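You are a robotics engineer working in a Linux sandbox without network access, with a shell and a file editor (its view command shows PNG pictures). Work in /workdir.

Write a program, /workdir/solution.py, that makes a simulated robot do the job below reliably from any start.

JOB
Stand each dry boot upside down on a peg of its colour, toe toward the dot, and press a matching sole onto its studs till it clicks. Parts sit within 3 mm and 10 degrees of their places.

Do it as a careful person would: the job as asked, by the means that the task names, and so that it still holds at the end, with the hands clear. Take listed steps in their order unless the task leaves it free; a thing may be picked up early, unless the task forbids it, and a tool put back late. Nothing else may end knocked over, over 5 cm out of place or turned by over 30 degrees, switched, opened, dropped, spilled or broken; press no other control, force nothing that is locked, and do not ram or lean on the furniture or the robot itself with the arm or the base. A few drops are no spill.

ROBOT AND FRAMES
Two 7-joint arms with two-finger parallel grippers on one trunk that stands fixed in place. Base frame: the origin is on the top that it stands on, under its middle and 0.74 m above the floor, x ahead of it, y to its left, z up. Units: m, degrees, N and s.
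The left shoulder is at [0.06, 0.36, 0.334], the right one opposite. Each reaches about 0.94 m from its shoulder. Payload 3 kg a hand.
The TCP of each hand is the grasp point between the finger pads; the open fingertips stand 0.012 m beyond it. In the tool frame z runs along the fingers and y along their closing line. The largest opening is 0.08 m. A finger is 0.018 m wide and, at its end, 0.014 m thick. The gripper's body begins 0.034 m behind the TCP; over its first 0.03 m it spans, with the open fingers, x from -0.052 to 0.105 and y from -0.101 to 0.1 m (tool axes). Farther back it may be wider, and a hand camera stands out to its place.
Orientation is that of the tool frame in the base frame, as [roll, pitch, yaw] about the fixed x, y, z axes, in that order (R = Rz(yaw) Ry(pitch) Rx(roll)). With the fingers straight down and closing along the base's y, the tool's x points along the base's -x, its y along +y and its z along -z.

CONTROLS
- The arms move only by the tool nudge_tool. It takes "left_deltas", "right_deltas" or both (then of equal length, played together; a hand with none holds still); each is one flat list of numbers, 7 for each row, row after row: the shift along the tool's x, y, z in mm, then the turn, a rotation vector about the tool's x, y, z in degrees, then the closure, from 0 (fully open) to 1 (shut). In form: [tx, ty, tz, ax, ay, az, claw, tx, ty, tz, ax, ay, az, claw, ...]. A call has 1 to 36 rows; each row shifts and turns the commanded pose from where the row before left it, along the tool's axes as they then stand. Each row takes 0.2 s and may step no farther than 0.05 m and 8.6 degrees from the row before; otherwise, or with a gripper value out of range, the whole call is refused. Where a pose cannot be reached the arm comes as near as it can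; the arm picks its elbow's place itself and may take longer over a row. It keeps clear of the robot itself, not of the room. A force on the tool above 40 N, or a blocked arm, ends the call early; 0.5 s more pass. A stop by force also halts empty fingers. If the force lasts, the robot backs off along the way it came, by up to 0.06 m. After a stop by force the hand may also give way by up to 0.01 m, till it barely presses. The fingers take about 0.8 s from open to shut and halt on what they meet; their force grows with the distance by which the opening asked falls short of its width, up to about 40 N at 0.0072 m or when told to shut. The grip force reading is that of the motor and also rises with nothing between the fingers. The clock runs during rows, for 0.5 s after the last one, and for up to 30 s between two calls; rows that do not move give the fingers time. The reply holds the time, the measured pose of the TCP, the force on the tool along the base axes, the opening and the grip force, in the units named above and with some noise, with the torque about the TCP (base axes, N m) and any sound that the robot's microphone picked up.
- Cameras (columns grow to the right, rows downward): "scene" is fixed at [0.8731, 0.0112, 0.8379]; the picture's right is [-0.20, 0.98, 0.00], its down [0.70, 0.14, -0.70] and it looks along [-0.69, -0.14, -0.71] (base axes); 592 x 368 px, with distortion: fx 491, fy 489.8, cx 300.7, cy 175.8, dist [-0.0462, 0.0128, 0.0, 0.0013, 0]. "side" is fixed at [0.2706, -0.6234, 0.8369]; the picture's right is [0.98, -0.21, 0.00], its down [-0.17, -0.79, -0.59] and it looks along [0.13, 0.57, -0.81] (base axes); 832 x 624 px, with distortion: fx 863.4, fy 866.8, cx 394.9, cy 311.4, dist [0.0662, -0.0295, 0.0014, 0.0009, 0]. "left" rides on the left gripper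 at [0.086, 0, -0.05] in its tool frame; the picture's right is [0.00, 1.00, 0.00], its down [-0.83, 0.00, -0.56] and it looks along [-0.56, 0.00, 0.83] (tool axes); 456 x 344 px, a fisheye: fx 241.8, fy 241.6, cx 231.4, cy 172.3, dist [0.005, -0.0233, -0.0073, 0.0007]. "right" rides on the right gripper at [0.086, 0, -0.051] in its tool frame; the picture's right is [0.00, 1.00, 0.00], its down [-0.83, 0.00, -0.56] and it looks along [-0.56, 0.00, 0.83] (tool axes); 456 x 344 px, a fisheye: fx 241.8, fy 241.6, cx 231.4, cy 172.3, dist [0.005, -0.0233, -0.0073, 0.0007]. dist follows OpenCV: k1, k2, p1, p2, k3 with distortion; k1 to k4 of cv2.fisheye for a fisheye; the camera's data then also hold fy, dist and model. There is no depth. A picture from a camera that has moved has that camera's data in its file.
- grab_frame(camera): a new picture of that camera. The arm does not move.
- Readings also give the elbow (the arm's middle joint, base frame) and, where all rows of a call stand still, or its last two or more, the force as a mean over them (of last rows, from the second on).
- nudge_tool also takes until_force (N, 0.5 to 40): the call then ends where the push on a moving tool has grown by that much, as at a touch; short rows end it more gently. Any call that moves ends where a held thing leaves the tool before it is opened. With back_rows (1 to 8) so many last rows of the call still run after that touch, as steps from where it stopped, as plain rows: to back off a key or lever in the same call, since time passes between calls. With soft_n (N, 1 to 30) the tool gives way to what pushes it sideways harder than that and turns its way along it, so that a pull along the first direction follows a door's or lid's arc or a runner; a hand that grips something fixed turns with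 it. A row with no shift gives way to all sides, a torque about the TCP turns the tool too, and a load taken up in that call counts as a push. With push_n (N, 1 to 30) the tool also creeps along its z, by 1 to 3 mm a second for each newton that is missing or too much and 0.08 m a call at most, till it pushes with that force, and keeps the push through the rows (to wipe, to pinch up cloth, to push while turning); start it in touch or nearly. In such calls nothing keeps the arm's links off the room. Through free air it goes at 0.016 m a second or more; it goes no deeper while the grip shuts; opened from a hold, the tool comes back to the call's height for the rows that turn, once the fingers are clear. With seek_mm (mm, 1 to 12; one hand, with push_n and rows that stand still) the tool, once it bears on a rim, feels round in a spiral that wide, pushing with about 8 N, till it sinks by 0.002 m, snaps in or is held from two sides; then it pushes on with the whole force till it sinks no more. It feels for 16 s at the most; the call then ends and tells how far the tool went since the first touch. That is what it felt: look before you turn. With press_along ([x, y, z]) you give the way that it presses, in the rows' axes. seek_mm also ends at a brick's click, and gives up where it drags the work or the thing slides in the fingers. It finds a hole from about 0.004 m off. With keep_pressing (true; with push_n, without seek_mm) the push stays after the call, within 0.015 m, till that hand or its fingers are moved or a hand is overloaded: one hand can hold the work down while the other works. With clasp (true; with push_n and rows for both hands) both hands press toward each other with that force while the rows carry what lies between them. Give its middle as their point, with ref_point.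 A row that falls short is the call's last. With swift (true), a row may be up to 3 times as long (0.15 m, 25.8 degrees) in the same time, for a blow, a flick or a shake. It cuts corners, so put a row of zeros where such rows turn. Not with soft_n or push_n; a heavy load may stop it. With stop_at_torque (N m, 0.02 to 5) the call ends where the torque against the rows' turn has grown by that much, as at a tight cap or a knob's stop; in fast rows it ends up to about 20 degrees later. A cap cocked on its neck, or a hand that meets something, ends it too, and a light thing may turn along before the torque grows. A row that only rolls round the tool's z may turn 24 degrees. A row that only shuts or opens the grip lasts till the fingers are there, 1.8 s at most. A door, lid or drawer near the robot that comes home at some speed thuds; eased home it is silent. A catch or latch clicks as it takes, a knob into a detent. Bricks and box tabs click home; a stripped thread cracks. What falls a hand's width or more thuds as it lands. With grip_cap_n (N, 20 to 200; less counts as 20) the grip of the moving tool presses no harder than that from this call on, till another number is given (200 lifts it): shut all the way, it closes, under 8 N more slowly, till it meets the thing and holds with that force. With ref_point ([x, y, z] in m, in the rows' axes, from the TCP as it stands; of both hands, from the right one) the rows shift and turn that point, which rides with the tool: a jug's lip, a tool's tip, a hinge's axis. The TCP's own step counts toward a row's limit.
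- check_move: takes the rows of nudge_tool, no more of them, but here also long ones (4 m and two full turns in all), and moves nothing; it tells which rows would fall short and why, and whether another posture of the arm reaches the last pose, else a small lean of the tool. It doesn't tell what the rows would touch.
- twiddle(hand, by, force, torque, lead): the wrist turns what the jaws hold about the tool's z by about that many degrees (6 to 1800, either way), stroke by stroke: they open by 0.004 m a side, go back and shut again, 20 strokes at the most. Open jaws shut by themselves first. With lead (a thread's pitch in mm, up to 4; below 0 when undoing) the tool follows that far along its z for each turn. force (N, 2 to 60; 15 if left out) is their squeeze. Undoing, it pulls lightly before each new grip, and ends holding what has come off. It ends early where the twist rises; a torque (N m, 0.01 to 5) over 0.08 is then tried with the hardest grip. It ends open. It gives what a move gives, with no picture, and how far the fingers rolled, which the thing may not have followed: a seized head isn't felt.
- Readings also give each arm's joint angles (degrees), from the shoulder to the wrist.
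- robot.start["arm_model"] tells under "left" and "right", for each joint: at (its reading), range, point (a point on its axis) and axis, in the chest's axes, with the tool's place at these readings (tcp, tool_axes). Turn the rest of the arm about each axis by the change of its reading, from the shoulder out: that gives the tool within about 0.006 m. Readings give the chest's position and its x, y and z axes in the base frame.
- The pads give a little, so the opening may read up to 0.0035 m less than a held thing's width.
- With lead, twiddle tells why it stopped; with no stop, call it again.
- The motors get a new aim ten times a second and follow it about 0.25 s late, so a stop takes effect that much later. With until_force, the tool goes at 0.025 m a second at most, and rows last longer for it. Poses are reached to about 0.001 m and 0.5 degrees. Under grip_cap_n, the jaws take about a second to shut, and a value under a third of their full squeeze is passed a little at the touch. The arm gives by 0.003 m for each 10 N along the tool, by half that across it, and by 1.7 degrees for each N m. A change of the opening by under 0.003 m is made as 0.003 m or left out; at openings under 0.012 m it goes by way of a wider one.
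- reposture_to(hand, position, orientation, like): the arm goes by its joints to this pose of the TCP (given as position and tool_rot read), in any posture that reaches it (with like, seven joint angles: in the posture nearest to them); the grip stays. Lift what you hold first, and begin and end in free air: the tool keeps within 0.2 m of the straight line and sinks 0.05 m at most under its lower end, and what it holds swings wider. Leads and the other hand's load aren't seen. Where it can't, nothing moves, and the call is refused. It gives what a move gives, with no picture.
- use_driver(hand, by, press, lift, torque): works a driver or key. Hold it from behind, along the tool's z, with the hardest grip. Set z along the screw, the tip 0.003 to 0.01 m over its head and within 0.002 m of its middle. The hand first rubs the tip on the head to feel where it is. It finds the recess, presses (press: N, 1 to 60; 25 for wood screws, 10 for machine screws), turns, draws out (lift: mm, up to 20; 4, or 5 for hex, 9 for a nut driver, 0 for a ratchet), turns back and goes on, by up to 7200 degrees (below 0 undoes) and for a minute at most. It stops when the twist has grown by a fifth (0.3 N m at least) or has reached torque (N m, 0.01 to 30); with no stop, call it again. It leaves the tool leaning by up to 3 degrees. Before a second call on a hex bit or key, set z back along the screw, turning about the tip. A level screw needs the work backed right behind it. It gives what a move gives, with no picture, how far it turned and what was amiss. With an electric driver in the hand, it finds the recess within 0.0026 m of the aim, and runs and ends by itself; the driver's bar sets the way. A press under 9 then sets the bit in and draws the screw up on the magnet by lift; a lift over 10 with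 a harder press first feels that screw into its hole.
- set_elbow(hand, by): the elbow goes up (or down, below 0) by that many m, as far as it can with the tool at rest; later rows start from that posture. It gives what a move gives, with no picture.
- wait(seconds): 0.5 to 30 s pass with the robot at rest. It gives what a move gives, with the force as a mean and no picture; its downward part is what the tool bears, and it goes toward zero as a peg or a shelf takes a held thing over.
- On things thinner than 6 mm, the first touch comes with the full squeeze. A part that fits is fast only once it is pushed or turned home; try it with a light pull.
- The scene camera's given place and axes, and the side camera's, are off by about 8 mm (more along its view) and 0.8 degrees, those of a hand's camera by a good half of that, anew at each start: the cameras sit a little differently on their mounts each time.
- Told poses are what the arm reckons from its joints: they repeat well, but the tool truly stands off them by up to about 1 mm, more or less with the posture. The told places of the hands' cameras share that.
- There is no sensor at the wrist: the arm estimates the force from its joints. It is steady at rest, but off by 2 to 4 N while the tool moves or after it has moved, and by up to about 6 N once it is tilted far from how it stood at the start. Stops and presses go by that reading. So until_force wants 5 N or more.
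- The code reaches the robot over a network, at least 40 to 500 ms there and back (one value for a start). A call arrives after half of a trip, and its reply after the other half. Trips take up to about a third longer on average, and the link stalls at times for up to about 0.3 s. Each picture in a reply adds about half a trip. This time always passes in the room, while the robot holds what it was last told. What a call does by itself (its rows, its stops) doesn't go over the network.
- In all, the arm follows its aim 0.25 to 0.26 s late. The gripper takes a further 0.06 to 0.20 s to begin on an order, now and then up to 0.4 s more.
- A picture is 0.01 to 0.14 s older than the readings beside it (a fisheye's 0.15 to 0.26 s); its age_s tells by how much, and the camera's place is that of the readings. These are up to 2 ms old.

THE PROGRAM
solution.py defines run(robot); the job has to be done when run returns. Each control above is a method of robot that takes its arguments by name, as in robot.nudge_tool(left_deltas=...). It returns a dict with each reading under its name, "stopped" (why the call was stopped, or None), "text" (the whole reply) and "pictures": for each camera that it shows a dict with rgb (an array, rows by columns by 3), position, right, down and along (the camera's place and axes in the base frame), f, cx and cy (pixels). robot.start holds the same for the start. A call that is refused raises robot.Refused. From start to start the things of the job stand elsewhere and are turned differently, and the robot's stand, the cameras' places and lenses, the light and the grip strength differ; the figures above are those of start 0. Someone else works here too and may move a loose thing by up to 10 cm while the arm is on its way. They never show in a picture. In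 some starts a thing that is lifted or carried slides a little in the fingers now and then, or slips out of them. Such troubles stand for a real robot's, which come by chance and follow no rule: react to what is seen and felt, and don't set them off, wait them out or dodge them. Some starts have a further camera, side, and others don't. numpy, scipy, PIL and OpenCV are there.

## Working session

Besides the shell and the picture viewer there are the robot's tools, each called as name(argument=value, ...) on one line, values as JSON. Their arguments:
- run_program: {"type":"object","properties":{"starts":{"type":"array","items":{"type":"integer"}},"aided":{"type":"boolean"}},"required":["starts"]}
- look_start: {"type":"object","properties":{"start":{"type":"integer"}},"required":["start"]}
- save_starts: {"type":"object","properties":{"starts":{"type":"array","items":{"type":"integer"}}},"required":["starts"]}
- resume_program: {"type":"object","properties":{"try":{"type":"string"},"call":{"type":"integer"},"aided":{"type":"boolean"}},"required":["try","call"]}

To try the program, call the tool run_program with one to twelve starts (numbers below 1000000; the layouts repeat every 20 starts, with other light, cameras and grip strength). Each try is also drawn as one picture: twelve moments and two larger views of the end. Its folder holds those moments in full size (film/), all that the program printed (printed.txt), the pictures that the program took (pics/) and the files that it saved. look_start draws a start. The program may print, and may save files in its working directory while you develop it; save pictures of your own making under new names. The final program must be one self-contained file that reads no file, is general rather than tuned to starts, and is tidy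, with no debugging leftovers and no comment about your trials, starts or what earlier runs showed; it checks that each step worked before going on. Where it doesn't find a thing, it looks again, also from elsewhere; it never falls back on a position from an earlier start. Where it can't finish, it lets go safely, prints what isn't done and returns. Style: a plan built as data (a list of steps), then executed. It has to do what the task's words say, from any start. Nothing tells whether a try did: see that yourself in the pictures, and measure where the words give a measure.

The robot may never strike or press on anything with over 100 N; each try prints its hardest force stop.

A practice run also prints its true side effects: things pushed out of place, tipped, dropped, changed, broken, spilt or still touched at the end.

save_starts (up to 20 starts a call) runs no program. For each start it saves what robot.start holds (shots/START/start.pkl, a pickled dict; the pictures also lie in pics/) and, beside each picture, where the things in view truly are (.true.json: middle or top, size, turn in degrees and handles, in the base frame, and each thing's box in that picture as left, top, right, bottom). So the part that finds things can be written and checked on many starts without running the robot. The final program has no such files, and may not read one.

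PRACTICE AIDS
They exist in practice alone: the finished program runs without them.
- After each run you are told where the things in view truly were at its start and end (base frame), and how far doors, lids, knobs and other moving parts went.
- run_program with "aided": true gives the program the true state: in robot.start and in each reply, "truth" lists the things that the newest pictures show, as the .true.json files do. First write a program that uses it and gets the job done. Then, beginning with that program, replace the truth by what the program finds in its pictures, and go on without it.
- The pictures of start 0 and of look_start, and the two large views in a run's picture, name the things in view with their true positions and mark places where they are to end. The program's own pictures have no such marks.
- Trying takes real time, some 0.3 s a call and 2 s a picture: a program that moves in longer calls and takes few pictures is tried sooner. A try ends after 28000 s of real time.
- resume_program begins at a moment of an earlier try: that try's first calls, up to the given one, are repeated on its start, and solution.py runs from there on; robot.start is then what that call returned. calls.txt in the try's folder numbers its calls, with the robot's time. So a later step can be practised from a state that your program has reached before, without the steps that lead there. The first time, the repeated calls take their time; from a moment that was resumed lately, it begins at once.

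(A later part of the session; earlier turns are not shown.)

resume_program(try="006_start5", call=64, aided=true)

```text
start 5: the program ran to its end; ended at 165 s after 45 calls; force stops 0; side effects: none; picture: runs/007_start5/film.png
truly, at the start (base frame, m): dry blue boot middle [0.322, -0.204, 0.02], turned 17.0 degrees; dry blue boot middle [0.416, 0.138, 0.02], turned -120.0 degrees; dry pink boot middle [0.418, -0.136, 0.018], turned 66.0 degrees; dry pink boot middle [0.328, 0.203, 0.018], turned 107.0 degrees; large black sole middle [0.431, 0.278, 0.006], turned -159.0 degrees; large black sole middle [0.42, -0.017, 0.015], turned 76.0 degrees; small brown sole middle [0.516, 0.139, 0.006], turned 162.0 degrees; small brown sole middle [0.485, -0.057, 0.011], turned 40.0 degrees; small work board middle [0.375, 0.0, 0.005], turned 90.0 degrees; peg block middle [0.327, 0.0, 0.04], turned 90.0 degrees
truly, at the end (base frame, m): dry blue boot middle [0.322, -0.204, 0.02], turned 17.0 degrees; dry blue boot middle [0.323, -0.022, 0.072], turned 88.0 degrees; dry pink boot middle [0.417, -0.136, 0.018], turned 66.0 degrees; dry pink boot middle [0.328, 0.203, 0.018], turned -78.0 degrees; large black sole middle [0.431, 0.278, 0.006], turned -159.0 degrees; large black sole middle [0.216, -0.002, 0.012], turned 9.0 degrees; small brown sole middle [0.516, 0.139, 0.006], turned 162.0 degrees; small brown sole middle [0.485, -0.057, 0.011], turned 39.0 degrees; peg block middle [0.326, 0.0, 0.04], turned 90.0 degrees; small work board middle [0.375, 0.0, 0.005], turned 90.0 degrees
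.1] F [-0.5, -0.4, -1.5] q [ 28.   4.  -1. 145. 103.  59. -57.] t 117.2
go left [0.4407 0.0449 0.2417] err [ 0.  -0.4  0.4] [ 0.  -0.   0.2] F [4.4, 1.3, 0.8] q [   9.    1.   12.  148.  101.   66. -148.] t 121.7
go left [0.45 0.36 0.3 ] err [-0.1  0.3  0.5] [ 0.1 -0.3 -0.2] F [3.7, -0.4, -2.1] q [ -1. -26.   1. 150.   0.  56.  -0.] t 128.1
go right [ 0.3232 -0.0222  0.1638] err [-0.4 -0.4 -0.1] [ 0.4  0.1 -0.1] F [1.0, -1.8, -2.6] q [ 39.  -3.  13. 151.   2.  32.  50.] t 132.0
move right [ 0.3232 -0.0222  0.1118] err [ 0.1 -0.1  0.5] [-0.1 -0.1 -0.1] F [0.4, 0.7, -1.1] q [ 39.   6.  13. 151.  -3.  24.  54.] t 133.4
MEAS over black sole 144 in 0.51 delta [-0.7  0.1 -0.9] [ 0.6 -6.9  1.5] pos [322.7 -22.7  98.1] x [0.992 0.025 0.122] z [-0.121 -0.008  0.993]
0 [323.4646 -22.7984  97.1985] [1.3, -0.2, -1.3] [-0.12, 0.19, 0.01]
1 [323.4646 -22.8984  96.2985] [1.0, 0.2, -1.5] [-0.15, 0.14, 0.05]
2 [323.3411 -22.7984  95.9985] [0.4, 0.4, 0.2] [-0.2, 0.18, 0.05]
3 [323.341  -22.6748  95.9977] [0.5, 0.4, 1.1] [-0.2, 0.2, 0.04]
4 [323.541  -22.3748  95.7977] [0.6, 0.1, 3.4] [-0.24, 0.18, 0.05]
5 [324.041  -22.0748  95.3977] [0.9, 0.5, 5.7] [-0.31, 0.14, 0.07]
6 [324.7645 -22.5512  94.8968] [1.5, -0.1, 7.6] [-0.23, 0.08, 0.1]
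7 [324.9881 -22.2512  94.7968] [1.7, -0.3, 8.4] [-0.2, 0.08, 0.09]
8 [325.0117 -22.2512  94.5968] [3.0, -0.5, 10.4] [-0.21, 0.03, 0.1]
9 [325.4117 -22.1512  94.2968] [3.2, -0.7, 12.7] [-0.22, 0.03, 0.1]
10 [325.9352 -21.8275  93.896 ] [3.1, -1.2, 14.7] [-0.23, 0.0, 0.11]
11 [325.8352 -22.0275  93.896 ] [3.8, -1.0, 15.1] [-0.23, -0.02, 0.1]
12 [326.1588 -21.8275  93.9961] [3.8, -0.9, 17.3] [-0.23, -0.03, 0.11]
13 [326.4587 -21.5039  93.7954] [3.4, -1.1, 19.3] [-0.27, -0.07, 0.1]
right grip 0.032 0.0323 0.0 [0.0, -0.8, -1.3]
move right [ 0.3268 -0.0215  0.1479] err [-3.  -0.6 -9.3] [-0.2  0.4  0. ] F [0.4, 0.2, -1.6] q [ 45.   2.   7. 151.  -0.  28.  52.] t 162.7
dry blue boot [0.322, -0.204, 0.02] 17.0 93 [0.007, 0.033]
dry blue boot [0.323, -0.022, 0.072] 88.0 4 [0.048, 0.096]
dry pink boot [0.417, -0.136, 0.018] 66.0 93 [0.008, 0.029]
dry pink boot [0.328, 0.203, 0.018] -78.0 91 [0.009, 0.028]
large black sole [0.431, 0.278, 0.006] -159.0 0 [0.0, 0.011]
large black sole [0.216, -0.002, 0.012] 9.0 90 [-0.001, 0.025]
small brown sole [0.516, 0.139, 0.006] 162.0 0 [0.0, 0.011]
small brown sole [0.485, -0.057, 0.011] 39.0 23 [-0.002, 0.023]
peg block [0.326, 0.0, 0.04] 90.0 0 [0.009, 0.07]
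small work board [0.375, 0.0, 0.005] 90.0 0 [0.0, 0.009]
```

```bash
cd /workdir; ls; ls dev runs; cat runs/007_start5/printed.txt | cut -c1-400 | head -80
```

```text
dev
pics
runs
shots
solution.py
start0
dev:
c1.py
c2.py
c3.py
c4.py
c5.py
c6.py
cal5.pkl
corr3.npy
corr5.pkl
e1.py
e2.py
e3.py
e4.py
f1.py
f2.py
lib0.py
lib1.py
lib2.py
m5.py
mont.py
p1_geom.py
p2_arm.py
p3_see.py
p4_fit.py
pose_black0.pkl
pose_black1.pkl
pose_blue0.pkl
pose_blue1.pkl
pose_brown0.pkl
pose_brown1.pkl
pose_pink0.pkl
pose_pink1.pkl
shapes.pkl
t1.py
vis0.py
z1.py

runs:
002_start1
003_start0
004_start5
005_start5
006_start5
007_start5
go right [ 0.42   -0.017   0.1225] err [-0.7  0.3 -0.2] [-0.1  0.1  0.2] F [1.2, -0.5, -1.6] q [ 43.  13.   0. 138.  -0.  29.  58.] t 97.3
move right [ 0.4782 -0.0315  0.0925] err [ 1.5 -0.8 -0.1] [ 0.1  0.2 -0.2] F [-0.3, -0.2, -1.8] q [ 39.  21.  -1. 131.   1.  28.  52.] t 98.8
move right [ 0.42   -0.017   0.0525] err [-0.3 -0.5  0.3] [-0.1 -0.4 -0. ] F [0.6, -0.1, -1.6] q [ 44.  23.  -0. 137.  -0.  20.  58.] t 102.2
MEAS lying black sole 350 in 0.6 delta [-0.5 -0.   1.5] [-0.2  0.6 -0.7] pos [419.5 -16.9  10.5] x [ 0.967 -0.253 -0.01 ] z [0.011 0.001 1.   ]
move right [ 0.4195 -0.0169  0.024 ] err [0.3 0.4 0. ] [0.  0.4 0.2] F [0.7, -0.1, -0.6] q [ 43.  28.   0. 135.   0.  17.  58.] t 106.0
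right grip 0 0.0234 43.3 [0.8, -0.1, -0.5]
inH [-0.0345 -0.4276 13.504 ]
move right [ 0.4197 -0.0165  0.144 ] err [-0.9 -0.5 -0.4] [-0.   0.  -0.1] F [-0.3, -0.4, -0.9] q [ 43.  10.   0. 138.   0.  33.  58.] t 111.3
MEAS held black sole 118 in 0.92 delta [-0.   0.1 -0.5] [ 0.9  1.1 -0.4] pos [418.7 -17.2 129.3] x [ 0.965 -0.26  -0.02 ] z [ 0.015 -0.02   1.   ]
go right [ 0.44 -0.02  0.22] err [ 0.6 -0.2  0.1] [-0.1 -0.2 -0.1] F [-0.5, -0.4, -1.5] q [ 28.   4.  -1. 145. 103.  59. -57.] t 117.2
go left [0.4407 0.0449 0.2417] err [ 0.  -0.4  0.4] [ 0.  -0.   0.2] F [4.4, 1.3, 0.8] q [   9.    1.   12.  148.  101.   66. -148.] t 121.7
go left [0.45 0.36 0.3 ] err [-0.1  0.3  0.5] [ 0.1 -0.3 -0.2] F [3.7, -0.4, -2.1] q [ -1. -26.   1. 150.   0.  56.  -0.] t 128.1
go right [ 0.3232 -0.0222  0.1638] err [-0.4 -0.4 -0.1] [ 0.4  0.1 -0.1] F [1.0, -1.8, -2.6] q [ 39.  -3.  13. 151.   2.  32.  50.] t 132.0
move right [ 0.3232 -0.0222  0.1118] err [ 0.1 -0.1  0.5] [-0.1 -0.1 -0.1] F [0.4, 0.7, -1.1] q [ 39.   6.  13. 151.  -3.  24.  54.] t 133.4
MEAS over black sole 144 in 0.51 delta [-0.7  0.1 -0.9] [ 0.6 -6.9  1.5] pos [322.7 -22.7  98.1] x [0.992 0.025 0.122] z [-0.121 -0.008  0.993]
0 [323.4646 -22.7984  97.1985] [1.3, -0.2, -1.3] [-0.12, 0.19, 0.01]
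1 [323.4646 -22.8984  96.2985] [1.0, 0.2, -1.5] [-0.15, 0.14, 0.05]
2 [323.3411 -22.7984  95.9985] [0.4, 0.4, 0.2] [-0.2, 0.18, 0.05]
3 [323.341  -22.6748  95.9977] [0.5, 0.4, 1.1] [-0.2, 0.2, 0.04]
4 [323.541  -22.3748  95.7977] [0.6, 0.1, 3.4] [-0.24, 0.18, 0.05]
5 [324.041  -22.0748  95.3977] [0.9, 0.5, 5.7] [-0.31, 0.14, 0.07]
6 [324.7645 -22.5512  94.8968] [1.5, -0.1, 7.6] [-0.23, 0.08, 0.1]
7 [324.9881 -22.2512  94.7968] [1.7, -0.3, 8.4] [-0.2, 0.08, 0.09]
8 [325.0117 -22.2512  94.5968] [3.0, -0.5, 10.4] [-0.21, 0.03, 0.1]
9 [325.4117 -22.1512  94.2968] [3.2, -0.7, 12.7] [-0.22, 0.03, 0.1]
10 [325.9352 -21.8275  93.896 ] [3.1, -1.2, 14.7] [-0.23, 0.0, 0.11]
11 [325.8352 -22.0275  93.896 ] [3.8, -1.0, 15.1] [-0.23, -0.02, 0.1]
12 [326.1588 -21.8275  93.9961] [3.8, -0.9, 17.3] [-0.23, -0.03, 0.11]
13 [326.4587 -21.5039  93.7954] [3.4, -1.1, 19.3] [-0.27, -0.07, 0.1]
right grip 0.032 0.0323 0.0 [0.0, -0.8, -1.3]
move right [ 0.3268 -0.0215  0.1479] err [-3.  -0.6 -9.3] [-0.2  0.4  0. ] F [0.4, 0.2, -1.6] q [ 45.   2.   7. 151.  -0.  28.  52.] t 162.7
dry blue boot [0.322, -0.204, 0.02] 17.0 93 [0.007, 0.033]
dry blue boot [0.323, -0.022, 0.072] 88.0 4 [0.048, 0.096]
dry pink boot [0.417, -0.136, 0.018] 66.0 93 [0.008, 0.029]
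dry pink boot [0.328, 0.203, 0.018] -78.0 91 [0.009, 0.028]
large black sole [0.431, 0.278, 0.006] -159.0 0 [0.0, 0.011]
large black sole [0.216, -0.002, 0.012] 9.0 90 [-0.001, 0.025]
small brown sole [0.516, 0.139, 0.006] 162.0 0 [0.0, 0.011]
small brown sole [0.485, -0.057, 0.011] 39.0 23 [-0.002, 0.023]
peg block [0.326, 0.0, 0.04] 90.0 0 [0.009, 0.07]
small work board [0.375, 0.0, 0.005] 90.0 0 [0.0, 0.009]
```

```bash
cd /workdir; cat dev/p1_geom.py dev/p2_arm.py
```

```text
import functools
import itertools
import math

import cv2
import numpy as np
from scipy.ndimage import gaussian_filter1d
from scipy.optimize import least_squares
from scipy.spatial.transform import Rotation

X, Y, Z = np.eye(3)
DOWN = np.diag([-1.0, 1.0, -1.0])
HANDS = ("left", "right")


def unit(v):
    return v / (np.linalg.norm(v, axis=-1, keepdims=True) + 1e-12)


def turn(axis, degrees):
    """Rotation matrix (or a stack of them) about one axis."""
    return Rotation.from_rotvec(np.radians(degrees)[..., None] * np.asarray(axis)).as_matrix()


def frame(rot=None, pos=None):
    pose = np.eye(4)
    if rot is not None:
        pose[:3, :3] = rot
    if pos is not None:
        pose[:3, 3] = pos
    return pose


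def inverse(pose):
    return frame(pose[:3, :3].T, -pose[:3, :3].T @ pose[:3, 3])


def carry(pose, points):
    return np.asarray(points) @ pose[:3, :3].T + pose[:3, 3]


def shifted(pose, by):
    return frame(pos=by) @ pose


def backed(pose, distance):
    """The pose drawn back along its own z."""
    return pose @ frame(pos=-distance * Z)


def twist(six):
    return frame(Rotation.from_rotvec(six[3:]).as_matrix(), six[:3])


def untwist(pose):
    return np.r_[pose[:3, 3], Rotation.from_matrix(pose[:3, :3]).as_rotvec()]


def gap(a, b):
    """Distance (m) and angle (degrees) between two poses."""
    six = untwist(inverse(a) @ b)
    return np.linalg.norm(six[:3]), math.degrees(np.linalg.norm(six[3:]))


def heading(v):
    return math.degrees(math.atan2(v[1], v[0]))


def balls(a, b, radius, count):
    """A capsule as a row of balls: x, y, z, radius."""
    return np.c_[np.linspace(a, b, count), np.full(count, radius)]


def box_distance(points, middle, half):
    q = np.abs(points - middle) - half
    return np.linalg.norm(np.maximum(q, 0), axis=-1) + np.minimum(q.max(axis=-1), 0)


def rod_distance(points, a, b, radius):
    a, b = np.asarray(a), np.asarray(b)
    s = np.clip((points - a) @ (b - a) / ((b - a) @ (b - a)), 0, 1)
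    return np.linalg.norm(points - a - s[..., None] * (b - a), axis=-1) - radius


# ---------------------------------------------------------------- the arms

CAMERA_IN_TOOL = np.array([0.086, 0.0, -0.05])
HAND_BALLS = np.vstack([
    balls([0, -0.083, -0.053], [0, 0.083, -0.053], 0.022, 9),
    balls([0, -0.078, -0.075], [0, 0.078, -0.075], 0.027, 7),
    balls([0, 0, -0.100], [0, 0, -0.150], 0.046, 3),
    balls([-0.034, 0, -0.052], [-0.034, 0, -0.070], 0.024, 2),
    balls([0.030, 0, -0.098], [0.072, 0, -0.074], 0.010, 3),
    balls([-0.046, -0.046, -0.124], [-0.046, 0.046, -0.124], 0.026, 2),
    balls([0, -0.086, -0.106], [0, 0.086, -0.106], 0.017, 2),
    [[0.096, 0, -0.063, 0.021]]])


def finger_balls(opening):
    rows = [(0.007, 0.004, 0.008), (0.008, -0.006, 0.009), (0.014, -0.017, 0.010), (0.016, -0.028, 0.011)]
    return np.array([[x, side * (opening / 2 + y), z, r]
                     for side in (-1, 1) for y, z, r in rows for x in (-0.002, 0.002)])


def angle_about(axis, a, b):
    """The turn about axis (degrees) that takes a toward b."""
    a = a - (a @ axis)[..., None] * axis
    b = b - (b @ axis)[..., None] * axis
    return np.degrees(np.arctan2(np.cross(a, b) @ axis, np.sum(a * b, -1)))


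def two_turns(first, second, a, b, branch):
    """Angles such that turn(first) @ turn(second) @ a = b, for two square axes."""
    along_first, along_second = b @ first, a @ second
    rest = np.sum(b * b, -1) - along_first ** 2 - along_second ** 2
    between = (along_first[..., None] * first + along_second[..., None] * second
               + (branch * np.sqrt(np.maximum(rest, 0)))[..., None] * np.cross(first, second))
    return angle_about(first, between, b), angle_about(second, a, between), rest > 0


class Arm:
    """Kinematics and outline of one arm, from the model that the robot gives."""

    def __init__(self, model, chest):
        self.at = np.array(model["at"])
        self.low, self.high = np.array(model["range"]).T
        self.point = carry(chest, model["point"])
        self.axis = unit(np.array(model["axis"]) @ chest[:3, :3].T)
        axes = Rotation.from_matrix(np.array(model["tool_axes"]).T).as_matrix()
        self.tool = chest @ frame(axes, model["tcp"])
        self.shoulder, upper, elbow, self.wrist = self.point[1], self.point[2], self.point[3], self.point[4]
        forearm = self.axis[4] * np.sign(self.axis[4] @ (self.wrist - elbow))
        across, flange = -np.sign(self.shoulder[1]) * self.axis[5], self.point[6]
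        back = -self.tool[:3, 2]
        self.links = [
            (1, balls(self.shoulder - 0.065 * self.axis[1], self.shoulder + 0.065 * self.axis[1], 0.062, 3)),
            (2, balls(0.7 * self.shoulder + 0.3 * upper, 0.2 * self.shoulder + 0.8 * upper, 0.062, 4)),
            (3, balls(elbow - 0.055 * self.axis[3], elbow + 0.055 * self.axis[3], 0.058, 3)),
            (4, balls(self.wrist - 0.31 * forearm, self.wrist - 0.20 * forearm, 0.060, 3)),
            (4, balls(self.wrist - 0.17 * forearm + 0.05 * across, self.wrist - 0.05 * forearm + 0.085 * across, 0.038, 3)),
            (5, balls(self.wrist - 0.005 * across, self.wrist + 0.08 * across, 0.052, 3)),
            (5, balls(flange + 0.09 * back, flange + 0.145 * back, 0.048, 2))]
        foot = self.shoulder * [1, 1, 0]
        self.column = np.vstack([balls(foot + 0.13 * Z, foot + 0.28 * Z, 0.060, 5),
                                 balls(foot + 0.03 * Z, foot + 0.03 * Z - 0.07 * X, 0.080, 3),
                                 balls(foot + 0.08 * Z, foot + 0.07 * Z - 0.04 * X, 0.066, 2)])

    def joint(self, index, degrees):
        rot = turn(self.axis[index], degrees)
        pose = np.tile(np.eye(4), rot.shape[:-2] + (1, 1))
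        pose[..., :3, :3] = rot
        pose[..., :3, 3] = self.point[index] - rot @ self.point[index]
        return pose

    def chain(self, joints):
        return list(itertools.accumulate(
            (self.joint(i, joints[..., i] - self.at[i]) for i in range(7)), np.matmul))

    def reach(self, joints):
        return self.chain(joints)[-1] @ self.tool

    def outline(self, joints):
        """Balls round the links, for each of a stack of postures."""
        chain, parts = self.chain(joints), []
        for index, part in self.links:
            places = part[:, :3] @ chain[index][:, :3, :3].transpose(0, 2, 1) + chain[index][:, None, :3, 3]
            parts.append(np.concatenate([places, np.broadcast_to(part[:, 3:], places.shape[:2] + (1,))], -1))
        return np.concatenate(parts, 1)

    def postures(self, pose, step=4.0):
        """All joint angles that reach a pose, sampled along the last joint."""
        last = np.arange(self.low[6], self.high[6], step) - self.at[6]
        rest = pose @ inverse(self.tool) @ self.joint(6, -last)
        wrist = rest[:, :3, :3] @ self.wrist + rest[:, :3, 3]
        a, b = self.wrist - self.point[3], self.shoulder - self.point[3]
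        cosine = (a @ a + b @ b - np.sum((wrist - self.shoulder) ** 2, 1)) / (2 * np.linalg.norm(a) * np.linalg.norm(b))
        bend = angle_about(self.axis[3], a, b) - np.degrees(np.arccos(np.clip(cosine, -1, 1)))
        seen_from_hand = np.einsum("nji,nj->ni", rest[:, :3, :3], self.shoulder - wrist)
        seen_from_forearm = turn(self.axis[3], -bend) @ b - a
        found = []
        for wrist_branch, shoulder_branch in itertools.product((1, -1), repeat=2):
            j5, j6, ok = two_turns(self.axis[4], self.axis[5], seen_from_hand, seen_from_forearm, wrist_branch)
            lower = turn(self.axis[3], bend) @ turn(self.axis[4], j5) @ turn(self.axis[5], j6)
            upper = rest[:, :3, :3] @ lower.transpose(0, 2, 1)
            j1, j2, _ = two_turns(self.axis[0], self.axis[1], np.broadcast_to(self.axis[2], wrist.shape),
                                  upper @ self.axis[2], shoulder_branch)
            roll = (turn(self.axis[0], j1) @ turn(self.axis[1], j2)).transpose(0, 2, 1) @ upper
            j3 = angle_about(self.axis[2], self.axis[1], roll @ self.axis[1])
            found.append(np.c_[j1, j2, j3, bend, j5, j6, last][ok & (np.abs(cosine) < 1)])
        middle = (self.low + self.high) / 2
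        joints = (np.vstack(found) + self.at - middle + 180) % 360 - 180 + middle
        return joints[self.slack(joints) > 0]

    def slack(self, joints):
        """Degrees to the nearest joint limit."""
        return np.minimum(joints - self.low, self.high - joints).min(-1)
```

```bash
cd /workdir; cat dev/p3_see.py dev/p4_fit.py
```

```text
# ---------------------------------------------------------------- pictures


class View:
    """One picture of a hand camera, placed by the tool's pose and the camera's mount."""

    def __init__(self, picture, tool, opening, mount, white):
        self.rgb = picture["rgb"].astype(np.float32)
        self.focal = np.array([picture["f"], picture["fy"]])
        self.middle = np.array([picture["cx"], picture["cy"]])
        self.lens = np.r_[np.array(picture["dist"])[::-1], 1.0]
        self.tool, self.opening, self.white = tool, opening, white
        self.remount(mount)

    def remount(self, mount):
        pose = self.tool @ mount
        self.axes, self.eye = pose[:3, :3], pose[:3, 3]

    def project(self, points):
        q = (np.asarray(points) - self.eye) @ self.axes
        radius = np.hypot(q[..., 0], q[..., 1]) + 1e-12
        angle = np.minimum(np.arctan2(radius, q[..., 2]), 1.35)
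        return q[..., :2] * (angle * np.polyval(self.lens, angle ** 2) / radius)[..., None] * self.focal + self.middle

    def rays(self, pixels):
        m = (np.asarray(pixels) - self.middle) / self.focal
        bent = np.linalg.norm(m, axis=-1) + 1e-12
        angle = bent
        for _ in range(10):
            angle = np.minimum(bent / np.polyval(self.lens, angle ** 2), 1.35)
        return np.concatenate([m * (np.sin(angle) / bent)[..., None], np.cos(angle)[..., None]], -1) @ self.axes.T

    def on_level(self, pixels, z):
        rays = self.rays(pixels)
        return self.eye + rays * ((z - self.eye[2]) / np.minimum(rays[..., 2], -1e-3))[..., None]

    def sample(self, image, pixels):
        pixels = np.asarray(pixels, np.float32)
        return cv2.remap(image, pixels[..., 0], pixels[..., 1], cv2.INTER_LINEAR, borderMode=cv2.BORDER_REPLICATE)

    def free(self):
        """Where the picture shows the room, and not the fingers or the lens's rim."""
        rows, columns = self.rgb.shape[:2]
        v, u = np.mgrid[:rows, :columns]
        mask = (np.hypot(u - self.middle[0], v - self.middle[1]) < 0.98 * self.focal[0]).astype(np.uint8)
        mask[:2], mask[:, :2], mask[:, -2:], mask[int(0.92 * rows):] = 0, 0, 0, 0
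        pieces = [[(0, 0.012), (0.014, 0.012), (0, -0.007), (0.014, -0.007)],
                  [(0.004, -0.005), (0.014, -0.003), (0.012, -0.021), (0.026, -0.021)],
                  [(0.010, -0.019), (0.027, -0.019), (0, -0.04), (0.027, -0.04)]]
        for side, piece in itertools.product((-1, 1), pieces):
            corners = [(x, side * (self.opening / 2 + y), z) for y, z in piece for x in (-0.0105, 0.0105)]
            hull = cv2.convexHull(np.round(self.project(carry(self.tool, corners))).astype(np.int32))
            cv2.fillConvexPoly(mask, hull, 0)
        return cv2.erode(mask, np.ones((5, 5), np.uint8))

    def tints(self):
        """Log red over green, log blue over green and log brightness, the colour cast taken out."""
        logs = np.log(cv2.GaussianBlur(self.rgb, (0, 0), 0.8) + 4)
        return logs[..., 0] - logs[..., 1] - self.white[0], logs[..., 2] - logs[..., 1] - self.white[1], logs.mean(-1)

    def edge_rays(self, blob):
        """Rays through the blob's outline, each set on the half-way point of the colour step there."""
        found = []
        for contour in cv2.findContours(blob, cv2.RETR_EXTERNAL, cv2.CHAIN_APPROX_NONE)[0]:
            if len(contour) < 16:
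                continue
            line = gaussian_filter1d(contour[:, 0].astype(float), 1.5, axis=0, mode="wrap")
            along = unit(np.roll(line, -2, 0) - np.roll(line, 2, 0))
            outward = np.c_[-along[:, 1], along[:, 0]]
            steps = np.linspace(-3, 4, 29)
            colours = self.sample(self.rgb, line[:, None] + steps[:, None] * outward[:, None])
            colours = colours - 0.7 * colours.mean(-1, keepdims=True)
            inside, outside = colours[:, :4].mean(1), colours[:, -4:].mean(1)
            contrast = np.linalg.norm(inside - outside, axis=1)
            share = np.einsum("nsc,nc->ns", colours - outside[:, None], inside - outside) / (contrast[:, None] ** 2 + 1e-6)
            offset = steps[0] - 0.125 + 0.25 * np.clip((share - 0.25) * 2, 0, 1).sum(1)
            pixels = line + offset[:, None] * outward
            found.append(pixels[(contrast > 6) & (self.sample(self.free, pixels[None])[0] > 0)])
        return self.rays(np.vstack(found + [np.zeros((0, 2))]))


# ---------------------------------------------------------------- the parts' shapes


def boot_distance(points, shape):
    """Distance (m) to a boot: x toward the toe, z from the underside up the shaft's axis."""
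    heel, toe, heel_long, toe_long, heel_wide, toe_wide, heel_high, toe_high, heel_z, toe_z, \
        ankle_long, rim_long, ankle_wide, rim_wide, height, blend = shape
    x, y, z = np.moveaxis(points * 1000, -1, 0)
    s = np.clip((x - heel) / (toe - heel), 0, 1)
    long, wide = heel_long + s * (toe_long - heel_long), heel_wide + s * (toe_wide - heel_wide)
    high = heel_high + s * (toe_high - heel_high)
    a, b, c = (x - heel - s * (toe - heel)) / long, y / wide, (z - heel_z - s * (toe_z - heel_z)) / high
    norm = np.sqrt(a * a + b * b + c * c) + 1e-9
    foot = (norm - 1) * norm / np.sqrt((a / long) ** 2 + (b / wide) ** 2 + (c / high) ** 2 + 1e-12)
    s = np.clip(2 * z / height - 1, 0, 1)
    long, wide = ankle_long + s * (rim_long - ankle_long), ankle_wide + s * (rim_wide - ankle_wide)
    norm = np.hypot(x / long, y / wide) + 1e-9
    shaft = np.maximum((norm - 1) * norm / (np.hypot(x / long ** 2, y / wide ** 2) + 1e-9), 0.2 * height - z)
    body = np.minimum(foot, shaft) - np.maximum(blend - np.abs(foot - shaft), 0) ** 2 / (4 * blend)
    return np.maximum(body, np.abs(z - height / 2) - height / 2) / 1000


def sole_distance(points, shape):
    """Distance (m) to a sole: x toward the toe, z from the middle of its holed side to the tread."""
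    length, heel_radius, toe_radius, thick, block_front, block_wide, block_back, height = shape
    x, y, z = np.moveaxis(points * 1000, -1, 0)
    heel, toe = heel_radius - length / 2, length / 2 - toe_radius
    s = np.clip((x - heel) / (toe - heel), 0, 1)
    rim = np.hypot(x - heel - s * (toe - heel), y) - heel_radius - s * (toe_radius - heel_radius)
    slab = np.maximum(rim, np.abs(z - thick / 2) - thick / 2)
    block = np.maximum(np.maximum(x - block_front, np.abs(y) - block_wide), np.hypot(x - block_front, y) - block_back)
    block = np.maximum(block, np.maximum(z - height, 1 - z))
    return np.minimum(slab, block) / 1000


def graze(distance, middle, eyes, rays):
    """For each ray in a part's frame: how near it comes to the surface, and where."""
    depth = np.sum((middle - eyes) * rays, 1)
    for span, count in ((0.026, 19), (0.003, 9), (0.0007, 5)):
        depths = depth[:, None] + np.linspace(-span, span, count)
        near = distance(eyes[:, None] + depths[..., None] * rays[:, None])
        depth = depths[np.arange(len(depth)), near.argmin(1)]
    return near.min(1), eyes + depth[:, None] * rays


class Kind:
    """A sort of part: its colour, its shape and the measures that the hands need."""

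    def __init__(self, colour, distance, shape, middle, width):
        self.colour, self.width, self.middle = colour, width, np.array(middle)
        self.distance = functools.partial(distance, shape=shape)
        self.is_boot = distance is boot_distance
        self.name = colour + (" boot" if self.is_boot else " sole")


BLUE = Kind("blue", boot_distance, (-0.6, 17.6, 13.2, 11.6, 11.5, 11.5, 11.3, 11.2, 6.5, 5.4,
                                    10.9, 12.4, 11.0, 11.2, 39.7, 3.1), (0.0076, 0, 0.018), 0.022)
PINK = Kind("pink", boot_distance, (0.0, 14.8, 11.3, 9.7, 9.5, 9.3, 9.5, 9.5, 4.9, 4.4,
                                    9.0, 10.3, 9.0, 9.5, 30.5, 3.8), (0.0064, 0, 0.014), 0.018)
BLACK = Kind("black", sole_distance, (44.1, 11.5, 12.2, 7.3, -5.1, 9.6, 16.1, 9.3), (0, 0, 0.004), 0.024)
BROWN = Kind("brown", sole_distance, (36.6, 9.5, 10.0, 7.3, -4.5, 7.9, 13.1, 9.2), (0, 0, 0.004), 0.020)


def colour_mask(view, colour):
    red, blue, light = view.tints
    mask = {"blue": red < -0.09, "pink": (red > 0.2) & (blue > -0.1), "black": (light < 4.25) & (blue > -0.15),
            "brown": (red > 0.25) & (blue < -0.15)}[colour]
    return cv2.morphologyEx(mask.astype(np.uint8), cv2.MORPH_OPEN, np.ones((3, 3), np.uint8))


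def misses(kind, pose, eyes, rays):
    return graze(kind.distance, kind.middle, carry(inverse(pose), eyes), rays @ pose[:3, :3])


def outline(kind, pose, views, gate=0.005):
    eyes, rays = [], []
    for view in views:
        found = view.edge_rays(colour_mask(view, kind.colour) * view.free)
        found = found[np.linalg.norm(np.cross(found, carry(pose, kind.middle) - view.eye), axis=1) < 0.04]
        eye = np.tile(view.eye, (len(found), 1))
        if len(found):
            keep = np.abs(misses(kind, pose, eye, found)[0]) < gate
            eyes.append(eye[keep])
            rays.append(found[keep])
    return np.vstack(eyes), np.vstack(rays)


def fit(kind, prior, spread, eyes, rays, scales=(3, 2, 1.5, 1, 0.7, 0.5, 0.35, 0.35, 0.35)):
    """The pose whose outline lies on the rays; spread is the prior's (mm and degrees, in the part's axes)."""
    stiffness = np.diag(1 / np.r_[np.array(spread[:3]) / 1000, np.radians(spread[3:])] ** 2)
    pose = prior
    for scale in np.array(scales) / 1000:
        miss, points = misses(kind, pose, eyes, rays)
        normals = unit(kind.distance(points[:, None] + 2e-4 * np.eye(3)) - kind.distance(points[:, None] - 2e-4 * np.eye(3)))
        slope = -np.c_[normals, np.cross(points, normals)]
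        weight = 1 / (1 + (miss / scale) ** 2) ** 2 / 0.0007 ** 2
        pull = slope.T @ (weight * miss) + stiffness @ untwist(inverse(prior) @ pose)
        pose = pose @ twist(-np.linalg.solve(slope.T @ (weight[:, None] * slope) + stiffness, pull))
    return pose, misses(kind, pose, eyes, rays)[0]
```

```bash
cd /workdir; cat dev/m5.py | cut -c1-300; cat dev/lib1.py dev/lib2.py dev/e3.py dev/e4.py dev/mont.py
```

```text
MOUNT={'left':np.array([[0.008702549245352222, -0.8241451879842999, -0.5663117293143018, 0.08530068847902687], [0.9999383076985121, 0.0032629229541333146, 0.010617633014467349, 0.0006903835821473962], [-0.006902639615881851, -0.566369192714539, 0.8241227403185856, -0.05187496850899516], [0.0, 0.0, 0
ARMS={'left': {'at': [8.47, -14.49, 7.32, 138.42, 1.88, 56.01, 14.08], 'range': [[-164.0, 164.0], [-99.0, 99.0], [-164.0, 164.0], [6.0, 174.0], [-164.0, 164.0], [-33.0, 179.0], [-209.0, 119.0]], 'point': [[0.06, 0.36, 0.0], [0.06, 0.36, 0.0], [-0.0182, 0.3716, 0.306], [0.0586, 0.3496, 0.3265], [0.41
import pickle
np.set_printoptions(precision=4,suppress=True,linewidth=170)
class B:
    def __init__(s,robot):
        s.r=robot; s.last=st=robot.start; s.log=[]
        s.claw={h:0.0 for h in HANDS}
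        ch=frame(np.array(st['chest axes']).T,st['chest position'])
        s.arm={h:Arm(st.get('arm_model',ARMS)[h],ch) for h in HANDS}
    def pose(s,h): return frame(Rotation.from_euler('xyz',s.last[h+'_tool_rot'],degrees=True).as_matrix(),s.last[h+'_position'])
    def q(s,h): return np.array(s.last[h+'_joint angles'])
    def rows(s,h,T,claw=None,step=0.035,ang=7,start=None):
        T0=s.pose(h) if start is None else start
        if claw is None: claw=s.claw[h]
        six=untwist(inverse(T0)@T); d,a=gap(T0,T)
        n=max(1,math.ceil(d/step),math.ceil(a/ang))
        return [list(Rotation.from_rotvec(six[3:]*i/n).as_matrix().T@six[:3]/n*1000)+list(np.degrees(six[3:])/n)+[claw] for i in range(n)]
    def call(s,h,rows,**kw):
        s.claw[h]=rows[-1][6]
        for i in range(0,len(rows),36):
            s.last=s.r.nudge_tool(**{h+'_deltas':[float(x) for r in rows[i:i+36] for x in r]},**kw)
            if s.last['stopped']: print('STOP',s.last['stopped']); break
        s.extra()
        return s.last
    def extra(s):
        for l in s.last['text'].split('\n'):
            if not l.startswith(('t:','left_','right_','chest','left joints','right joints','truth')): print('   |',l[:400])
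    def rep(s,h,T,tag):
        P=s.pose(h); print(tag,h,T[:3,3],'err',((P[:3,3]-T[:3,3])*1000).round(1),np.degrees(Rotation.from_matrix(P[:3,:3]@T[:3,:3].T).as_rotvec()).round(1),'F',s.last[h+'_contact_force'],'q',s.q(h).round(0),'t',s.last['t'])
    def move(s,h,T,claw=None,step=0.035,ang=7,still=1,**kw):
        rows=s.rows(h,T,claw,step,ang)
        s.call(h,rows+[[0]*6+[rows[-1][6]]]*still,**kw); s.rep(h,T,'move')
        return s.last
    def best(s,h,T,near=0.3):
        A=s.arm[h]; Q=A.postures(T,1.0); O=A.outline(Q)
        if not len(Q): return None
        col=(np.linalg.norm(O[:,7:,None,:3]-A.column[:,:3],axis=-1)-O[:,7:,None,3]-A.column[:,3]).min((1,2))
        sc=np.minimum(A.slack(Q),15)*4+np.minimum(col,0.03)*3000+O[:,8,2]*300-np.abs(Q[:,2])*0.3-near*np.abs(Q-s.q(h)).max(1)
        return Q[sc.argmax()]
    def go(s,h,T,q=None):
        if q is None: q=s.best(h,T)
        if q is None: print('no IK',T[:3,3]); return False
        try:
            s.last=s.r.reposture_to(hand=h,position=[float(x) for x in T[:3,3]],orientation=[float(x) for x in Rotation.from_matrix(T[:3,:3]).as_euler('xyz',degrees=True)],like=[float(x) for x in q])
        except s.r.Refused as e:
            print('REFUSED',h,T[:3,3],q.round(0),e); return False
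        s.extra(); s.rep(h,T,'go'); return True
    def grip(s,h,w,**kw):
        s.call(h,[[0,0,0,0,0,0,1-w/0.08]],**kw)
        print(h,'grip',w,s.last[h+'_opening'],s.last[h+'_grasp_force'],s.last[h+'_contact_force'])
    def snap(s,cam,tag='',wait=True):
        if wait: s.last=s.r.wait(seconds=0.5)
        r=s.r.grab_frame(camera=cam)
        d=dict(r['pictures'][cam]); d['tag']=tag; d['cam']=cam
        for h in HANDS:
            d[h+'_pose']=s.pose(h); d[h+'_opening']=s.last[h+'_opening']; d[h+'_q']=s.q(h)
        d['truth']=r.get('truth')
        s.log.append(d); return d
    def save(s): pickle.dump(s.log,open('log.pkl','wb'))
def cam_pose(target,dist,yaw,elev):
    R=turn(Z,yaw)@turn(Y,elev-55.8)@DOWN
    along=R@np.array([-0.562,0,0.827])
    c=np.array(target)-along*dist
    return frame(R,c-R@CAMERA_IN_TOOL)
def look(b,h,tag=''):
    d=b.snap(h,tag); return View(d,d[h+'_pose'],d[h+'_opening'],MOUNT[h],(-0.02,0.09))
def meas(kind,prior,spread,views,tag=''):
    e,d=outline(kind,prior,views); T,m=fit(kind,prior,spread,e,d)
    x=untwist(inverse(prior)@T)
    print('MEAS',tag,kind.name,len(m),'in',np.mean(np.abs(m)<0.0005).round(2),'delta',(x[:3]*1000).round(1),np.degrees(x[3:]).round(1),'pos',(T[:3,3]*1000).round(1),'x',T[:3,0].round(3),'z',T[:3,2].round(3))
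    return T
def shaft_grip(kind,side,a=15):
    c,s=math.cos(math.radians(a)),math.sin(math.radians(a))
    z=-side*Y*c-Z*s; x=Z*c-side*Y*s
    h=0.012*c+0.009*s+0.002-kind.width/2
    return frame(np.c_[x,np.cross(z,x),z],[0,side*h,0.031 if kind is BLUE else 0.027])
def foot_grip(kind): return frame(turn(Z,180),[kind.middle[0],0,-0.001])
def boot_job(b,kind,T,A,Bh,peg):
    side=np.sign(T[2,1]); GA=shaft_grip(kind,side); GB=foot_grip(kind)
    b.go(A,shifted(T@GA,0.13*Z)); v=[look(b,A,'boot')]
    b.move(A,shifted(T@GA,0.05*Z),claw=1-0.045/0.08); v.append(look(b,A,'boot'))
    T=meas(kind,T,(10,1,10,3,20,3),v,'lying')
    b.move(A,backed(T@GA,0.03)); b.move(A,T@GA,step=0.008); look(b,A,'at')
    b.grip(A,0,grip_cap_n=25); inA=inverse(b.pose(A))@T
    b.move(A,shifted(b.pose(A),0.12*Z)); v=look(b,A,'inA')
    inA=inverse(v.tool)@meas(kind,v.tool@inA,(2,2,2,5,5,5),[v],'inA')
    eA,eB=-GA[:3,2],-GB[:3,2]; up=unit(eA+eB); sd=unit(eA-eB)*(1 if A=='left' else -1)
    H=frame(np.array([np.cross(sd,up),sd,up]),[0.44,0,0.17])
    b.go(A,H@inverse(inA)); b.grip(Bh,0.042); b.go(Bh,backed(H@GB,0.09))
    v=[look(b,Bh,'fromB')]; b.move(Bh,backed(H@GB,0.04)); v.append(look(b,Bh,'fromB')); look(b,A,'A sees B')
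    H=meas(kind,b.pose(A)@inA,(3,3,3,3,3,3),v,'fromB')
    rows=b.rows(Bh,H@GB,step=0.008); print(b.r.check_move(**{Bh+'_deltas':[float(x) for r in rows for x in r]})['text'])
    b.move(Bh,H@GB,step=0.008); look(b,Bh,'B at'); b.snap('side','handover')
    b.grip(Bh,0,grip_cap_n=25); print(b.last[A+'_contact_force']); inB=inverse(b.pose(Bh))@H
    b.grip(A,0.045); b.move(A,backed(b.pose(A),0.05)); look(b,A,'A back'); v=look(b,Bh,'inB')
    inB=inverse(v.tool)@meas(kind,v.tool@inB,(2,0.5,2,2,5,2),[v],'inB')
    b.move(A,backed(b.pose(A),0.05)); b.go(A,frame(DOWN,[0.45,0.36*(1 if A=='left' else -1),0.3]))
    hgt=0.0397 if kind is BLUE else 0.0305
    P=frame(np.diag([1.,-1,-1]),[peg[0],peg[1],0.07+hgt])
    b.go(Bh,shifted(P,0.06*Z)@inverse(inB)); b.move(Bh,shifted(P,0.005*Z)@inverse(inB)); v=look(b,Bh,'over peg')
    meas(kind,v.tool@inB,(2,0.5,2,2,5,2),[v],'over')
    for k in range(9):
        r=b.move(Bh,shifted(P,-0.004*(k+1)*Z)@inverse(inB),step=0.004,until_force=6)
        if r['stopped']: break
    v=look(b,Bh,'on peg'); S=v.tool@inB; print('boot at',S[:3,3])
    b.grip(Bh,kind.width+0.008); b.move(Bh,shifted(b.pose(Bh),0.04*Z)); v=[look(b,Bh,'mounted')]
    T0=b.pose(Bh); b.move(Bh,T0@frame(turn(Z,50),[0,0,0]),claw=0); v.append(look(b,Bh,'mounted')); b.move(Bh,T0@frame(turn(Z,-50))); v.append(look(b,Bh,'mounted'))
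    S=meas(kind,S,(2,2,5,5,5,5),v,'mounted'); b.move(Bh,shifted(T0,0.06*Z))
    return S
def run(robot):
    b=B(robot)
    try: main(b,robot)
    finally: b.save()
def main(b,robot):
    b.go('right',frame(DOWN,[0.45,-0.36,0.3]))
    T=frame(Rotation.from_matrix(np.c_[[0.82,-0.58,0],[0,0,-1],[0.58,0.82,0]]).as_matrix(),[0.3995,0.127,0.0203])
    S=boot_job(b,BLUE,T,'left','right',(0.315,-0.022))
    b.go('right',frame(DOWN,[0.45,-0.36,0.3]))
    T=frame(Rotation.from_matrix(np.c_[[0.97,0.25,0],[0,0,-1],[-0.25,0.97,0]]).as_matrix(),[0.325,0.188,0.0185])
    for t in robot.grab_frame(camera='side')['truth']: print(t)
def run(robot):
    b=B(robot)
    try: main(b,robot)
    finally: b.save()
def main(b,robot):
    h='right'; kind=BLACK
    T=frame(turn(Z,-14),[0.42,-0.017,0.009]); G=frame(DOWN,[0,0,0.0135])
    b.go(h,shifted(T@G,0.10*Z)); b.move(h,shifted(T@G,0.07*Z+0.06*T[:3,0])); v=[look(b,h,'sole')]
    b.move(h,shifted(T@G,0.03*Z),claw=0.5); v.append(look(b,h,'sole'))
    T=meas(kind,T,(10,10,0.7,2,2,20),v,'lying'); T[:3,:3]=turn(Z,heading(T[:3,0]))
    b.move(h,T@G,step=0.008); look(b,h,'at')
    b.grip(h,0,grip_cap_n=200); inH=inverse(b.pose(h))@T; print('inH',inH[:3,3]*1000)
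    b.move(h,shifted(b.pose(h),0.12*Z)); v=look(b,h,'held')
    meas(kind,v.tool@inH,(1,0.3,1,2,3,3),[v],'held')
    b.go(h,frame(turn(X,70)@DOWN,[0.44,-0.02,0.22]))
    P=(b.pose(h)@inH)[:3,3]
    b.go('left',cam_pose(P,0.13,-90,-20)@frame(turn(Z,0))); look(b,'left','under')
    b.go('left',frame(DOWN,[0.45,0.36,0.3]))
    S=frame(np.eye(3),[0.3155+0.0076,-0.0227,0.0903])
    b.go(h,shifted(S,0.06*Z)@inverse(inH)); b.move(h,shifted(S,0.008*Z)@inverse(inH)); v=look(b,h,'over')
    meas(kind,v.tool@inH,(1,0.3,1,2,3,3),[v],'over')
    b.last=robot.wait(seconds=0.5)
    for k in range(14):
        r=b.call(h,[[0,0,1,0,0,0,1],[0]*6+[1],[0]*6+[1]]); print(k,(b.pose(h)@inH)[:3,3]*1000,r[h+'_contact_force'],r[h+'_moment'])
        if r[h+'_contact_force'][2]>28: break
    look(b,h,'pressed')
    b.grip(h,0.032); b.move(h,shifted(b.pose(h),0.04*Z)); v=look(b,h,'after'); 
    for t in robot.grab_frame(camera='side')['truth']: print(t['name'],t['centre'],t['yaw'],t['tilt'],t['foot_top_z'])
import sys,pickle,cv2,numpy as np
def mont(ims,cols,out,labels=None):
    h=max(i.shape[0] for i in ims); w=max(i.shape[1] for i in ims)
    rows=(len(ims)+cols-1)//cols
    M=np.zeros((rows*h,cols*w,3),np.uint8)
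    for k,i in enumerate(ims):
        i=np.ascontiguousarray(i[:,:,::-1])
        cv2.putText(i,str(labels[k]) if labels else str(k),(3,14),0,0.45,(0,255,255),1)
        M[k//cols*h:k//cols*h+i.shape[0],k%cols*w:k%cols*w+i.shape[1]]=i
    cv2.imwrite(out,M)
if __name__=='__main__':
    L=pickle.load(open(sys.argv[1],'rb'))
    idx=eval(sys.argv[2]); cols=int(sys.argv[3]); sc=float(sys.argv[4]) if len(sys.argv)>4 else 1
    crop=eval(sys.argv[5]) if len(sys.argv)>5 else None
    ims=[L[i]['rgb'] for i in idx]
    if crop: ims=[i[crop[1]:crop[3],crop[0]:crop[2]] for i in ims]
    ims=[cv2.resize(i,None,fx=sc,fy=sc,interpolation=cv2.INTER_CUBIC) for i in ims]
    mont(ims,cols,'/workdir/pics/v.png',[f"{i} {L[i]['tag']}" for i in idx])
```

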